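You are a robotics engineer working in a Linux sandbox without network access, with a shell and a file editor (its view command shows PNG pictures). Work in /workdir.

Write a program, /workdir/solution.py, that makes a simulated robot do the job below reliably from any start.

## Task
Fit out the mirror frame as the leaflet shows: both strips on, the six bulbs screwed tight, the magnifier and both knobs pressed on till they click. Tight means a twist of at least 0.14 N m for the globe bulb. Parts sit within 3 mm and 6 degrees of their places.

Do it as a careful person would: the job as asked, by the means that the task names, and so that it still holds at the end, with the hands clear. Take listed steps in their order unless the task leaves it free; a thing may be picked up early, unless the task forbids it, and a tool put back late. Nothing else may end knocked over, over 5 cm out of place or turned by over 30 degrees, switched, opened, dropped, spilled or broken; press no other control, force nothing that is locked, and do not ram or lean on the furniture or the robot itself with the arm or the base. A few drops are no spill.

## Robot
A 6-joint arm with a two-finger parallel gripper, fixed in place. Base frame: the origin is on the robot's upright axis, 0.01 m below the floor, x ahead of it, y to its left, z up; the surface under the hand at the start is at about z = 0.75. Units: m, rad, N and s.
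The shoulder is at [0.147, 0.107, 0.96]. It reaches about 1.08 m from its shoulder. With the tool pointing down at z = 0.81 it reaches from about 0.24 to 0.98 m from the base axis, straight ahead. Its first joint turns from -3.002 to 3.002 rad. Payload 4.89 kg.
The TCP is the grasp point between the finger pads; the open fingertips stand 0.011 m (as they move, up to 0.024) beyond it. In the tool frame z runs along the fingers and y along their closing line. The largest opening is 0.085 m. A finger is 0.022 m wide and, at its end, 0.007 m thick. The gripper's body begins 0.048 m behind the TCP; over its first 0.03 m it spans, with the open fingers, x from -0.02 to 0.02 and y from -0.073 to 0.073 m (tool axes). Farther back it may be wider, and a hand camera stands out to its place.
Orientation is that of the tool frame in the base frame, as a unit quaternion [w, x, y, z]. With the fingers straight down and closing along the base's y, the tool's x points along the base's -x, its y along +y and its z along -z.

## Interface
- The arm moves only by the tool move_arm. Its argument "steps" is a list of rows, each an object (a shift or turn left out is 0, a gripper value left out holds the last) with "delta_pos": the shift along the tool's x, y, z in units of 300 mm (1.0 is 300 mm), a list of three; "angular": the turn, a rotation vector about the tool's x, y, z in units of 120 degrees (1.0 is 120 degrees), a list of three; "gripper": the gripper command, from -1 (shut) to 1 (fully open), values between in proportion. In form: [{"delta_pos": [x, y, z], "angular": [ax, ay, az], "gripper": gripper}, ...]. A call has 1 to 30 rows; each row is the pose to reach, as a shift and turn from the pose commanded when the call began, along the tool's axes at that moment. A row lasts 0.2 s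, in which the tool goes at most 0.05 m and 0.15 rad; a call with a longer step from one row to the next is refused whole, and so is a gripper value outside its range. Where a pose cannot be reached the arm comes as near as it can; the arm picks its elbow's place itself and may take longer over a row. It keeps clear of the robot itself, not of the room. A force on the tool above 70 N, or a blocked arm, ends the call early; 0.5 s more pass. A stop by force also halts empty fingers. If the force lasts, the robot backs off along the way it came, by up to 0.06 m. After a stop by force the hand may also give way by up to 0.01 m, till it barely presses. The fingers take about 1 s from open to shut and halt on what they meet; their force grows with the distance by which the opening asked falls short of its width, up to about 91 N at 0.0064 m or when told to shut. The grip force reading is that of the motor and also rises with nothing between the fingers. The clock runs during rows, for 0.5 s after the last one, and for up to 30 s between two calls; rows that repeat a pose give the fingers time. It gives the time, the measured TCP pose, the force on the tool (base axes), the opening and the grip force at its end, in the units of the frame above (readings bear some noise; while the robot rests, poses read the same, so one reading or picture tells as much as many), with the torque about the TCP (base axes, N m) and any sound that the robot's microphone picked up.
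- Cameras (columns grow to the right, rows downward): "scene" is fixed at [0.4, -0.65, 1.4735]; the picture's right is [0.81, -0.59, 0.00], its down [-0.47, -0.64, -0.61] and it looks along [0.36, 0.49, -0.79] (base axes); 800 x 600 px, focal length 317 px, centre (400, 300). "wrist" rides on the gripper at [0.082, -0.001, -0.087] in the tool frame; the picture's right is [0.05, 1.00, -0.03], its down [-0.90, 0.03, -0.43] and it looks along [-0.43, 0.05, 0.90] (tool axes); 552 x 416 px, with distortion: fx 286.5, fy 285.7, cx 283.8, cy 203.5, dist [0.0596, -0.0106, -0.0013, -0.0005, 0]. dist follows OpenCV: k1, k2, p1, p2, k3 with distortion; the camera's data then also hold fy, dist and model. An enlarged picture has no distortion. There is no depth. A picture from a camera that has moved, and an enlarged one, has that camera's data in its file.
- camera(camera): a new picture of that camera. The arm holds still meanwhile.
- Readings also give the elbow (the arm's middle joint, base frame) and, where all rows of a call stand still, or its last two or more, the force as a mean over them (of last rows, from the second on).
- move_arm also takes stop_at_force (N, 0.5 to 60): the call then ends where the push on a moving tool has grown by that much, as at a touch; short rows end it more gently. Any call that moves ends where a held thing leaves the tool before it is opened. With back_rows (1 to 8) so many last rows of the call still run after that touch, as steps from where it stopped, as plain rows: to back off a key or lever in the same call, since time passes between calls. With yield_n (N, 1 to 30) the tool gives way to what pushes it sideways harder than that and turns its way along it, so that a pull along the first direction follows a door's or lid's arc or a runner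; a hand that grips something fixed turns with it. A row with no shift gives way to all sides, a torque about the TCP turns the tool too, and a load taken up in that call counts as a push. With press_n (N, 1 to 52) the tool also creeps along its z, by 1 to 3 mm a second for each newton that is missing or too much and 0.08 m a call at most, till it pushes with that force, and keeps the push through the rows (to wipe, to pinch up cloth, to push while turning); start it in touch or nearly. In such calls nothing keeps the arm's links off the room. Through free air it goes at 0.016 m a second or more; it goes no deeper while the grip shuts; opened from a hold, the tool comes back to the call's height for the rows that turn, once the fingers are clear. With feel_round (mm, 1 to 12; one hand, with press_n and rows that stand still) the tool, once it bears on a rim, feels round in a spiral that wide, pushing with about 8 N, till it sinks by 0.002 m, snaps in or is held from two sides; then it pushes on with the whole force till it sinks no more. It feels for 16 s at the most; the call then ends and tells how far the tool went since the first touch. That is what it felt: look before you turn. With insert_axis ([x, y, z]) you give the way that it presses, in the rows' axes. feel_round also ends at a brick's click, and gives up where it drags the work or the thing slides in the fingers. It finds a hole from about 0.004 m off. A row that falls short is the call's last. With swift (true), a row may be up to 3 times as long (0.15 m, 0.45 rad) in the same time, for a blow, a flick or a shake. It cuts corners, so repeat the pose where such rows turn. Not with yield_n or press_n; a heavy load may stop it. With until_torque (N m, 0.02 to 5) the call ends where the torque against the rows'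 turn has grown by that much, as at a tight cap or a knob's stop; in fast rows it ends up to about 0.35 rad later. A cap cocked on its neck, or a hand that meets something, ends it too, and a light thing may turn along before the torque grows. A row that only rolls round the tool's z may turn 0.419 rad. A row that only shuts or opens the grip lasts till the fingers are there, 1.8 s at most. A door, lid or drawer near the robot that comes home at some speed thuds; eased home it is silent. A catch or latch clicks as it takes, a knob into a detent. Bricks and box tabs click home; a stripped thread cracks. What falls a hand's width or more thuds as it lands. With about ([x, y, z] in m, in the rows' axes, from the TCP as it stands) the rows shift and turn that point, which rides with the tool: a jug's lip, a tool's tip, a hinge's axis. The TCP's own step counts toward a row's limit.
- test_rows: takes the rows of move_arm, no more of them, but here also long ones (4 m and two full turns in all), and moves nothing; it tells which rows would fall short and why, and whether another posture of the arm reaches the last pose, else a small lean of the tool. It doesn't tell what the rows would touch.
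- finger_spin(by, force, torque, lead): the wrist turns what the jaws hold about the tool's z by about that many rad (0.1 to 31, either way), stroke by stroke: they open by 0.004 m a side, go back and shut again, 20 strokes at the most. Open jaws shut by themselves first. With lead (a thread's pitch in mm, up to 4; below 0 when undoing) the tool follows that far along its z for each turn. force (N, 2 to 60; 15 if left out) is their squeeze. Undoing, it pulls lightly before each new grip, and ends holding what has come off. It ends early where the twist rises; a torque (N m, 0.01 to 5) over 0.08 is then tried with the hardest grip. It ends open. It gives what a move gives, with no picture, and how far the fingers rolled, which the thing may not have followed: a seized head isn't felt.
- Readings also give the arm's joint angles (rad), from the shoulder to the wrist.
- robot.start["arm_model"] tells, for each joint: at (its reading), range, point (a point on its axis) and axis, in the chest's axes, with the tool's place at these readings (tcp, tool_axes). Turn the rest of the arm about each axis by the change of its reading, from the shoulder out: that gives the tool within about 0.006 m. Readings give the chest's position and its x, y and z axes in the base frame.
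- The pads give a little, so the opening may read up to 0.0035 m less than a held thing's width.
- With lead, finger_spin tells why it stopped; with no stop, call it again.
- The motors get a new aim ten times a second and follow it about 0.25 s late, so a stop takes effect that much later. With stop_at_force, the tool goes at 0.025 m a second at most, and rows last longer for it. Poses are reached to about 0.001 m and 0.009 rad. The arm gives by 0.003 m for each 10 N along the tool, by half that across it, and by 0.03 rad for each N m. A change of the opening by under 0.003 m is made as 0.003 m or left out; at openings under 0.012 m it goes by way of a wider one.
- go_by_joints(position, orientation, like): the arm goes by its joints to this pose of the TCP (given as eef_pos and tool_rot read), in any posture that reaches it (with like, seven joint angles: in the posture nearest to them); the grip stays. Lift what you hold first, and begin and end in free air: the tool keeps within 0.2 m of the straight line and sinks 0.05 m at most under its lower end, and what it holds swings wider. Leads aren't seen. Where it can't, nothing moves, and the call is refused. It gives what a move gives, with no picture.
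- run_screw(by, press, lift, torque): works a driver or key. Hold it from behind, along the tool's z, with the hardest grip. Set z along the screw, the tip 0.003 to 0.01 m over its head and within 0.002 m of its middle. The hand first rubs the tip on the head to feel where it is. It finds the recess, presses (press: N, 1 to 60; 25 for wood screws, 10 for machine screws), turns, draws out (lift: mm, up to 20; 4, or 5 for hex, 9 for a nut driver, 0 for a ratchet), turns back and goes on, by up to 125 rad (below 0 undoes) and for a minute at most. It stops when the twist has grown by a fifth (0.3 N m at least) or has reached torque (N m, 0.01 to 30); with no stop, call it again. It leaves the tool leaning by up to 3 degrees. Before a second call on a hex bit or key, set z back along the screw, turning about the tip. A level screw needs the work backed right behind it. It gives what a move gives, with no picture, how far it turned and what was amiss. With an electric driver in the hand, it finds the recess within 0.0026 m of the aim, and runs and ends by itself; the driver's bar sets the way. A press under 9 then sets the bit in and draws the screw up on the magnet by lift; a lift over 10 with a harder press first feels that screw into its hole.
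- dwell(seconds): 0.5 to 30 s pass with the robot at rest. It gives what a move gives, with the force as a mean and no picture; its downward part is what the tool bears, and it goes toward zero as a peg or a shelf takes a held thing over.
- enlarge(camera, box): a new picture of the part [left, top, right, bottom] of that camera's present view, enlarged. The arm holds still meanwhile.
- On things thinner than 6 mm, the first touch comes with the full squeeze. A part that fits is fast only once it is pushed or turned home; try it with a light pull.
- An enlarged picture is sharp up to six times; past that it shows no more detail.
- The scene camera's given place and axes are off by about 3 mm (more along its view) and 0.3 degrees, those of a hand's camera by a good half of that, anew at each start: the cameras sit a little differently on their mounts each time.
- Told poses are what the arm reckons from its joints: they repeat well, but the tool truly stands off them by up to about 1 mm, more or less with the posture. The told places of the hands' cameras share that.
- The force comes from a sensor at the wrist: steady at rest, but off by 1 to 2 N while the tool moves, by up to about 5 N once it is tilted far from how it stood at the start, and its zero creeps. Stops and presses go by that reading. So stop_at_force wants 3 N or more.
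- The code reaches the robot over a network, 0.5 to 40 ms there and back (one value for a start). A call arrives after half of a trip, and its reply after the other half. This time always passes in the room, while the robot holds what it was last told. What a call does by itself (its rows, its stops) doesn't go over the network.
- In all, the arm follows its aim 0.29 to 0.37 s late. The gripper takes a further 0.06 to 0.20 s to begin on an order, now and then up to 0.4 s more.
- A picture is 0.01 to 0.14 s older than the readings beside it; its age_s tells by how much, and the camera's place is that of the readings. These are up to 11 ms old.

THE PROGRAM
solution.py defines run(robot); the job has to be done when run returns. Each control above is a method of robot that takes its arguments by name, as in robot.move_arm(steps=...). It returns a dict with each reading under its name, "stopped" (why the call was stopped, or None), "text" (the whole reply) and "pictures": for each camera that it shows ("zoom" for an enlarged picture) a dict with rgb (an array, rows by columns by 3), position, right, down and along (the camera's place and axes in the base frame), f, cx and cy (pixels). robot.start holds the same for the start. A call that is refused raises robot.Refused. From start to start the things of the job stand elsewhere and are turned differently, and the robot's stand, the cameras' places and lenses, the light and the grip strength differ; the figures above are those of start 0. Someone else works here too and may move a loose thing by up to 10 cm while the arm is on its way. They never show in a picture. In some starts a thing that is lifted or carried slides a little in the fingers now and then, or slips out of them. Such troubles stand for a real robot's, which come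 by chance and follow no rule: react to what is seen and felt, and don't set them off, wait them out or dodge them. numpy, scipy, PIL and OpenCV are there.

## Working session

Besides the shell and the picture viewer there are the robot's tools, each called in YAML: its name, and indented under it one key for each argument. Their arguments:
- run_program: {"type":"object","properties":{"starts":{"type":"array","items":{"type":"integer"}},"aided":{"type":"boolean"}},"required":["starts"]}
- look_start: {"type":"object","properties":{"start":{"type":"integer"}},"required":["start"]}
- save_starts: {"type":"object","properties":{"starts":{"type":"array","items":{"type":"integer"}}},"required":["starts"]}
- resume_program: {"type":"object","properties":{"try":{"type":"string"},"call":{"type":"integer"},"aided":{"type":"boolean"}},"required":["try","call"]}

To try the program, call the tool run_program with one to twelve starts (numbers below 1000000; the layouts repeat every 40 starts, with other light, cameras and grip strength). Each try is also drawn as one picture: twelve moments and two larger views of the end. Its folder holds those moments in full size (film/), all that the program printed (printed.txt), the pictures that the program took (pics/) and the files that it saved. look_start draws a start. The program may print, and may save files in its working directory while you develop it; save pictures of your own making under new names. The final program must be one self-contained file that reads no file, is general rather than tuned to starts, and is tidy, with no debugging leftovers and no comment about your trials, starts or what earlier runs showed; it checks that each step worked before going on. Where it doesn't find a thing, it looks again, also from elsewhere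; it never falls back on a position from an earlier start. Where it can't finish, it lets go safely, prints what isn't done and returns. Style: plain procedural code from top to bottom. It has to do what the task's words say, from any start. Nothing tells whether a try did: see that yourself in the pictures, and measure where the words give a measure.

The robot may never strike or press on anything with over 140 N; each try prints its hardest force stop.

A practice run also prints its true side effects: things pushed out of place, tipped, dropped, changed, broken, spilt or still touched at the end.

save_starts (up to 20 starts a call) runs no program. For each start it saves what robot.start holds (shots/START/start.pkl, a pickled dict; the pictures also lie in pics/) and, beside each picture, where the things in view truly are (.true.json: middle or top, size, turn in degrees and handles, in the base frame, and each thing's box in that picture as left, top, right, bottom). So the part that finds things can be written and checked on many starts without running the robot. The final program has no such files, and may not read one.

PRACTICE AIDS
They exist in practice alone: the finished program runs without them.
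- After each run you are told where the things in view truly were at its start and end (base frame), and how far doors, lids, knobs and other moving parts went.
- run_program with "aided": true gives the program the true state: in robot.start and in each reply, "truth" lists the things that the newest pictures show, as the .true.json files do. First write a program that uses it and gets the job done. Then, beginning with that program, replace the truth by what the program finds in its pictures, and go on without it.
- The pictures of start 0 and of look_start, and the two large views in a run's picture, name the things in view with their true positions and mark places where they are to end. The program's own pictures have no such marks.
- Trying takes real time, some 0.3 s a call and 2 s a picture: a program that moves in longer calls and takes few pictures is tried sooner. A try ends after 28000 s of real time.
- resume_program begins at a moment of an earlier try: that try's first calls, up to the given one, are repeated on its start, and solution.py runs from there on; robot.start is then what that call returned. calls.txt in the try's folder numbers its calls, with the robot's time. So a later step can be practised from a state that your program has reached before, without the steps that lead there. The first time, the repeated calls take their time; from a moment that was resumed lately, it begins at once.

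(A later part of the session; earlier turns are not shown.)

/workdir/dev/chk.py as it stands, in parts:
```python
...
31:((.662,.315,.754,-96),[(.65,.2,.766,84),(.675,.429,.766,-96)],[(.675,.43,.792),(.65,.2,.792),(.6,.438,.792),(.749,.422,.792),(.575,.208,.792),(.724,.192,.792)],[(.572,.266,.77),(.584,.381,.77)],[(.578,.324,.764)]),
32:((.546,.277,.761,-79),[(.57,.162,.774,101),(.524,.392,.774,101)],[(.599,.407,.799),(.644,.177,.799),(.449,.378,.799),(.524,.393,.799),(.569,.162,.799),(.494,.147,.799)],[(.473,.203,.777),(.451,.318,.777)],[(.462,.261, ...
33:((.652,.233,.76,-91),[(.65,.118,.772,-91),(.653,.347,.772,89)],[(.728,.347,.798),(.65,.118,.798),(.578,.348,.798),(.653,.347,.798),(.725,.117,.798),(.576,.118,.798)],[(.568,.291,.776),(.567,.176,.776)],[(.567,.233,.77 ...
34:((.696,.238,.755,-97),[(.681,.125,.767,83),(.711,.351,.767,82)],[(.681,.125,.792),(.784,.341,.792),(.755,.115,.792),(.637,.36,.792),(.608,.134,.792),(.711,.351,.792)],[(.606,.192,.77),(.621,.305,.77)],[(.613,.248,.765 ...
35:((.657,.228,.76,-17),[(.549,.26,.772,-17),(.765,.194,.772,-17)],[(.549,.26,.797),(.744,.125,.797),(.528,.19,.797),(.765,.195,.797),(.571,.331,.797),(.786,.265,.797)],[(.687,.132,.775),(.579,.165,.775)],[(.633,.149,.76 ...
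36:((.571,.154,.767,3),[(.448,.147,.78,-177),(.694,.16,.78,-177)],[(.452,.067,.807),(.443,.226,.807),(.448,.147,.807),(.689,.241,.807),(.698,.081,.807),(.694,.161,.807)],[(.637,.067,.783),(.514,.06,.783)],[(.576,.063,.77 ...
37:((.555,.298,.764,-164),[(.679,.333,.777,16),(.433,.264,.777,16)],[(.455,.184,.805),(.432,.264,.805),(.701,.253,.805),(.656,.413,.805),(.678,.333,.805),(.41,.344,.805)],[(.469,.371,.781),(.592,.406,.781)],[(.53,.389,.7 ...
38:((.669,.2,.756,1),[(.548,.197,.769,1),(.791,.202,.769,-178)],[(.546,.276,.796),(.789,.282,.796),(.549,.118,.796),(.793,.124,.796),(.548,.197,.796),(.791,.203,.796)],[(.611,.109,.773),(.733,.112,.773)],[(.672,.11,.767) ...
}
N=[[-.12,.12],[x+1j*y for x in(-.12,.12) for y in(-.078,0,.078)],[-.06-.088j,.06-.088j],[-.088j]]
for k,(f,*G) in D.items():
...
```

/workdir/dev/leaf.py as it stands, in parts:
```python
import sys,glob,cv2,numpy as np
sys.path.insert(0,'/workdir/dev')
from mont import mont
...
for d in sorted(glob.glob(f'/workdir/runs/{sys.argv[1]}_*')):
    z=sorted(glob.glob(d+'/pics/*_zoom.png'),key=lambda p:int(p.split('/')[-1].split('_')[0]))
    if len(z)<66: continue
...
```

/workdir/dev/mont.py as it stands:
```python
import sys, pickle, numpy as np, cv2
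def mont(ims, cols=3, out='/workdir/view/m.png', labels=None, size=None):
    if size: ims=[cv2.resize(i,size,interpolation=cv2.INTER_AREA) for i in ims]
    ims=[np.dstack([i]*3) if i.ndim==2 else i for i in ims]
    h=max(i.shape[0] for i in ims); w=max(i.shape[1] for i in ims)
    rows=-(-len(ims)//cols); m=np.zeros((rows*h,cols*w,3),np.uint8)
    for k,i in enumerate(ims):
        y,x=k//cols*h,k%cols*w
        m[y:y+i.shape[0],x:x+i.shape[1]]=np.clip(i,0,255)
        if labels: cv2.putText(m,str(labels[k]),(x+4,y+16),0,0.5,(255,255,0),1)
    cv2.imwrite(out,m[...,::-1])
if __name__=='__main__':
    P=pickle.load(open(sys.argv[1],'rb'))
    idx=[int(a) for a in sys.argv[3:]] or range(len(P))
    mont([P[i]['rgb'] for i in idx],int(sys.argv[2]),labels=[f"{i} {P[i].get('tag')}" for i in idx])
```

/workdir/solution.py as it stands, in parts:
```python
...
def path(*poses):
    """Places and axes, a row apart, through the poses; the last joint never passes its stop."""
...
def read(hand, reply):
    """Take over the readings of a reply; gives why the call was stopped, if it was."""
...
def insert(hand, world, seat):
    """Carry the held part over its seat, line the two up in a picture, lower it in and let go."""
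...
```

run_program:
  starts: [36,37,38,39]

```text
start 36: the program ran to its end; ended at 1492 s after 942 calls; force stops 0; side effects: none; picture: runs/031_start36/film.png
truly, at the start (base frame, m): mirror frame middle [0.574, 0.155, 0.767], turned 3.0 degrees; socket strip middle [0.527, 0.391, 0.759], turned 94.0 degrees; socket strip middle [0.563, -0.116, 0.759], turned 86.0 degrees; globe bulb middle [0.397, 0.523, 0.794], turned 1.0 degrees; globe bulb middle [0.492, 0.473, 0.772], turned -52.0 degrees; globe bulb middle [0.584, 0.517, 0.792], turned 44.0 degrees; dimmer knob middle [0.497, 0.609, 0.756], turned -147.0 degrees; globe bulb middle [0.55, -0.293, 0.767], turned -17.0 degrees; globe bulb middle [0.731, -0.16, 0.766], turned 7.0 degrees; globe bulb middle [0.538, -0.204, 0.778], turned 59.0 degrees; dimmer knob middle [0.51, -0.028, 0.756], turned 24.0 degrees; magnifier middle [0.452, -0.175, 0.762], turned -180.0 degrees; bulb board middle [0.492, 0.467, 0.76], turned -79.0 degrees; mirror leaflet middle [0.883, 0.069, 0.88], turned -88.0 degrees
truly, at the end (base frame, m): mirror frame middle [0.571, 0.154, 0.767], turned 3.0 degrees; socket strip middle [0.448, 0.147, 0.78], turned -177.0 degrees; socket strip middle [0.694, 0.16, 0.78], turned -177.0 degrees; globe bulb middle [0.452, 0.067, 0.807], turned 21.0 degrees; globe bulb middle [0.443, 0.226, 0.807], turned -82.0 degrees; globe bulb middle [0.448, 0.147, 0.807], turned 11.0 degrees; dimmer knob middle [0.637, 0.067, 0.783], turned 163.0 degrees; globe bulb middle [0.689, 0.241, 0.807], turned 48.0 degrees; globe bulb middle [0.698, 0.081, 0.807], turned 85.0 degrees; globe bulb middle [0.694, 0.161, 0.807], turned 39.0 degrees; dimmer knob middle [0.514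, 0.06, 0.783], turned 11.0 degrees; magnifier middle [0.576, 0.063, 0.777], turned 104.0 degrees; mirror leaflet middle [0.883, 0.069, 0.88], turned -88.0 degrees; bulb board middle [0.492, 0.467, 0.76], turned -79.0 degrees
The mirror is fitted out.

start 37: the program ran to its end; ended at 1453 s after 962 calls; force stops 0; side effects: none; picture: runs/031_start37/film.png
truly, at the start (base frame, m): mirror frame middle [0.563, 0.3, 0.764], turned -164.0 degrees; socket strip middle [0.532, 0.521, 0.756], turned 106.0 degrees; socket strip middle [0.566, 0.061, 0.756], turned 103.0 degrees; globe bulb middle [0.422, 0.598, 0.769], turned -148.0 degrees; globe bulb middle [0.412, 0.556, 0.769], turned -25.0 degrees; globe bulb middle [0.591, 0.648, 0.776], turned -67.0 degrees; dimmer knob middle [0.491, 0.608, 0.76], turned 166.0 degrees; globe bulb middle [0.496, -0.083, 0.793], turned -84.0 degrees; globe bulb middle [0.583, -0.151, 0.762], turned -166.0 degrees; globe bulb middle [0.749, -0.137, 0.762], turned -33.0 degrees; dimmer knob middle [0.488, -0.011, 0.76], turned -119.0 degrees; magnifier middle [0.597, -0.002, 0.759], turned 158.0 degrees; bulb board middle [0.577, -0.003, 0.757], turned -87.0 degrees; water jug middle [0.859, 0.024, 0.828], turned 25.0 degrees
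truly, at the end (base frame, m): mirror frame middle [0.555, 0.298, 0.764], turned -164.0 degrees; socket strip middle [0.679, 0.333, 0.777], turned 16.0 degrees; socket strip middle [0.433, 0.264, 0.777], turned 16.0 degrees; globe bulb middle [0.455, 0.184, 0.805], turned -2.0 degrees; globe bulb middle [0.432, 0.264, 0.805], turned -122.0 degrees; globe bulb middle [0.701, 0.253, 0.805], turned -92.0 degrees; dimmer knob middle [0.469, 0.371, 0.781], turned -8.0 degrees; globe bulb middle [0.656, 0.413, 0.805], turned 79.0 degrees; globe bulb middle [0.678, 0.333, 0.805], turned -63.0 degrees; globe bulb middle [0.41, 0.344, 0.805], turned 178.0 degrees; dimmer knob middle [0.592, 0.406, 0.781], turned -21.0 degrees; magnifier middle [0.53, 0.389, 0.775], turned 170.0 degrees; bulb board middle [0.577, -0.003, 0.757], turned -87.0 degrees
The mirror is fitted out.

start 38: the program ran to its end; ended at 1493 s after 1022 calls; force stops 0; side effects: none; picture: runs/031_start38/film.png
truly, at the start (base frame, m): mirror frame middle [0.672, 0.196, 0.756], turned 2.0 degrees; socket strip middle [0.575, 0.443, 0.749], turned 55.0 degrees; socket strip middle [0.567, -0.022, 0.749], turned 70.0 degrees; globe bulb middle [0.468, 0.601, 0.755], turned 165.0 degrees; globe bulb middle [0.778, 0.478, 0.757], turned -118.0 degrees; globe bulb middle [0.727, 0.52, 0.784], turned -35.0 degrees; dimmer knob middle [0.606, 0.498, 0.752], turned 99.0 degrees; globe bulb middle [0.485, -0.242, 0.755], turned -126.0 degrees; globe bulb middle [0.553, -0.12, 0.761], turned -88.0 degrees; globe bulb middle [0.637, -0.278, 0.755], turned -112.0 degrees; dimmer knob middle [0.784, -0.186, 0.749], turned 78.0 degrees; magnifier middle [0.658, -0.12, 0.752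], turned -7.0 degrees; bulb board middle [0.64, -0.107, 0.75], turned -90.0 degrees
truly, at the end (base frame, m): mirror frame middle [0.669, 0.2, 0.756], turned 1.0 degrees; socket strip middle [0.548, 0.197, 0.769], turned 1.0 degrees; socket strip middle [0.791, 0.202, 0.769], turned -178.0 degrees; globe bulb middle [0.546, 0.276, 0.796], turned 79.0 degrees; globe bulb middle [0.789, 0.282, 0.796], turned 125.0 degrees; globe bulb middle [0.549, 0.118, 0.796], turned -59.0 degrees; dimmer knob middle [0.611, 0.109, 0.773], turned 120.0 degrees; globe bulb middle [0.793, 0.124, 0.796], turned 95.0 degrees; globe bulb middle [0.548, 0.197, 0.796], turned 167.0 degrees; globe bulb middle [0.791, 0.203, 0.796], turned 35.0 degrees; dimmer knob middle [0.733, 0.112, 0.773], turned 92.0 degrees; magnifier middle [0.672, 0.11, 0.767], turned 59.0 degrees; mirror leaflet middle [0.999, 0.166, 0.87], turned -84.0 degrees; bulb board middle [0.619, 0.506, 0.75], turned -124.0 degrees
The mirror is fitted out.

start 39: the simulator could not run this start; take another
```

```bash
cd /workdir && python3 - <<'E'
s=open('dev/chk.py').read()
add='''32:((.546,.277,.761,-79),[(.57,.162,.774,101),(.524,.392,.774,101)],[(.599,.407,.799),(.644,.177,.799),(.449,.378,.799),(.524,.393,.799),(.569,.162,.799),(.494,.147,.799)],[(.473,.203,.777),(.451,.318,.777)],[(.462,.261,.771)]),
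33:((.652,.233,.76,-91),[(.65,.118,.772,-91),(.653,.347,.772,89)],[(.728,.347,.798),(.65,.118,.798),(.578,.348,.798),(.653,.347,.798),(.725,.117,.798),(.576,.118,.798)],[(.568,.291,.776),(.567,.176,.776)],[(.567,.233,.77)]),
34:((.696,.238,.755,-97),[(.681,.125,.767,83),(.711,.351,.767,82)],[(.681,.125,.792),(.784,.341,.792),(.755,.115,.792),(.637,.36,.792),(.608,.134,.792),(.711,.351,.792)],[(.606,.192,.77),(.621,.305,.77)],[(.613,.248,.765)]),
35:((.657,.228,.76,-17),[(.549,.26,.772,-17),(.765,.194,.772,-17)],[(.549,.26,.797),(.744,.125,.797),(.528,.19,.797),(.765,.195,.797),(.571,.331,.797),(.786,.265,.797)],[(.687,.132,.775),(.579,.165,.775)],[(.633,.149,.769)]),
36:((.571,.154,.767,3),[(.448,.147,.78,-177),(.694,.16,.78,-177)],[(.452,.067,.807),(.443,.226,.807),(.448,.147,.807),(.689,.241,.807),(.698,.081,.807),(.694,.161,.807)],[(.637,.067,.783),(.514,.06,.783)],[(.576,.063,.777)]),
37:((.555,.298,.764,-164),[(.679,.333,.777,16),(.433,.264,.777,16)],[(.455,.184,.805),(.432,.264,.805),(.701,.253,.805),(.656,.413,.805),(.678,.333,.805),(.41,.344,.805)],[(.469,.371,.781),(.592,.406,.781)],[(.53,.389,.775)]),
38:((.669,.2,.756,1),[(.548,.197,.769,1),(.791,.202,.769,-178)],[(.546,.276,.796),(.789,.282,.796),(.549,.118,.796),(.793,.124,.796),(.548,.197,.796),(.791,.203,.796)],[(.611,.109,.773),(.733,.112,.773)],[(.672,.11,.767)]),
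}
N='''
if '\n38:' not in s: open('dev/chk.py','w').write(s.replace('}\nN=',add))
import sys,glob,cv2
sys.path.insert(0,'/workdir/dev')
from mont import mont
ims=[];lab=[]
for d in sorted(glob.glob('/workdir/runs/03[01]_*')):
    im=cv2.imread(d+'/film.png')
    if im is None: continue
    z=sorted(glob.glob(d+'/pics/*_zoom.png'),key=lambda p:int(p.split('/')[-1].split('_')[0]))
    ims+=[im[600:,53:587,::-1]*1.4,cv2.imread(z[65])[::-1,::-1,::-1]*1.4]; lab+=[d[-7:]]*2
mont(ims,4,out='/workdir/view/ends2.png',labels=lab,size=(480,360))
E
python3 dev/chk.py | tail -7; cmp solution.py runs/031_start38/solution.py && echo "same as tested"; grep -n -i -E "truth|open\(|pickle|debug|start [0-9]|trial run|TODO" solution.py; grep -n "print(" solution.py; grep -n "^import\|^from" solution.py
```

```text
32 s 0.977 strip 1.6mm z13.3-13.3 | bulb 1.0mm z38.9-38.9 | knob 0.6mm z16.4-16.4 | magn 0.6mm z10.2-10.2 | yaw 0
33 s 0.954 strip 1.1mm z12.6-12.6 | bulb 1.9mm z39.8-39.8 | knob 1.3mm z16.8-16.8 | magn 1.8mm z10.5-10.5 | yaw 0
34 s 0.950 strip 1.1mm z12.6-12.6 | bulb 1.2mm z39.0-39.0 | knob 1.1mm z15.8-15.8 | magn 0.2mm z10.5-10.5 | yaw 1
35 s 0.941 strip 1.0mm z12.8-12.8 | bulb 1.0mm z39.3-39.3 | knob 0.4mm z15.9-15.9 | magn 0.3mm z9.6-9.6 | yaw 0
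36 s 1.026 strip 0.6mm z12.7-12.7 | bulb 1.7mm z39.0-39.0 | knob 0.6mm z15.6-15.6 | magn 0.8mm z9.7-9.7 | yaw 0
37 s 1.065 strip 1.5mm z12.2-12.2 | bulb 1.6mm z38.5-38.5 | knob 1.5mm z16.0-16.0 | magn 1.3mm z10.3-10.3 | yaw 0
38 s 1.013 strip 1.0mm z12.8-12.8 | bulb 1.4mm z39.5-39.5 | knob 1.7mm z16.8-16.8 | magn 1.7mm z10.9-10.9 | yaw 1
same as tested
1395:            print(f"Setback: {trouble}.")
1406:            print(f"Setback: {trouble}.")
1419:        print(f"Stopped: {trouble}.")
1420:    print("Not fitted: " + ", ".join(kind for kind, _ in undone) + "." if undone else "The mirror is fitted out.")
7:import itertools
9:import cv2
10:import numpy as np
11:from scipy.spatial.transform import Rotation
```

View /workdir/view/ends2.png

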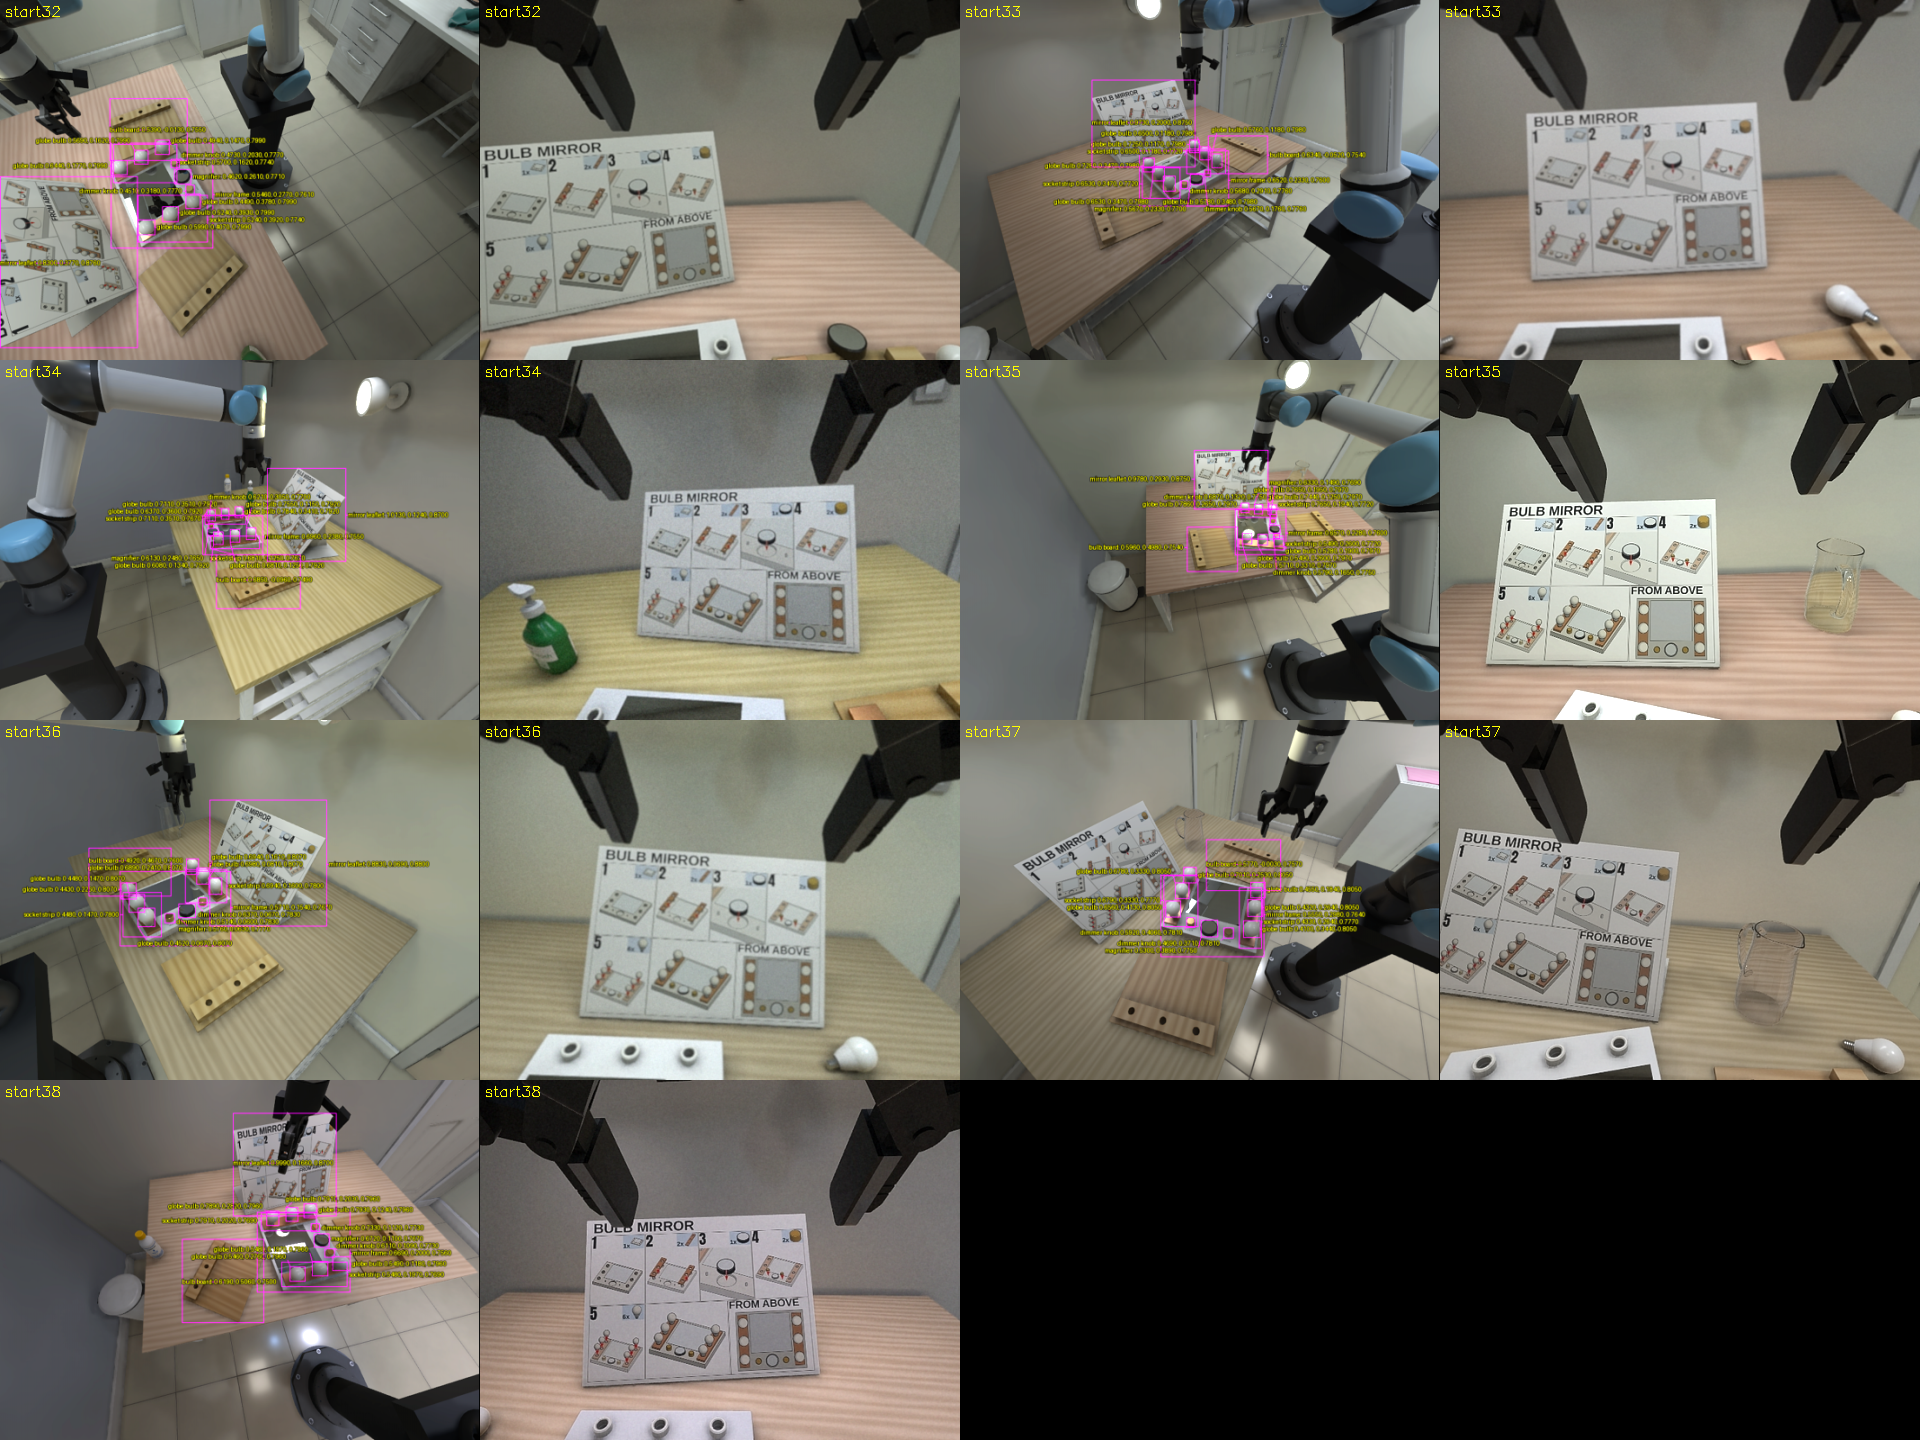

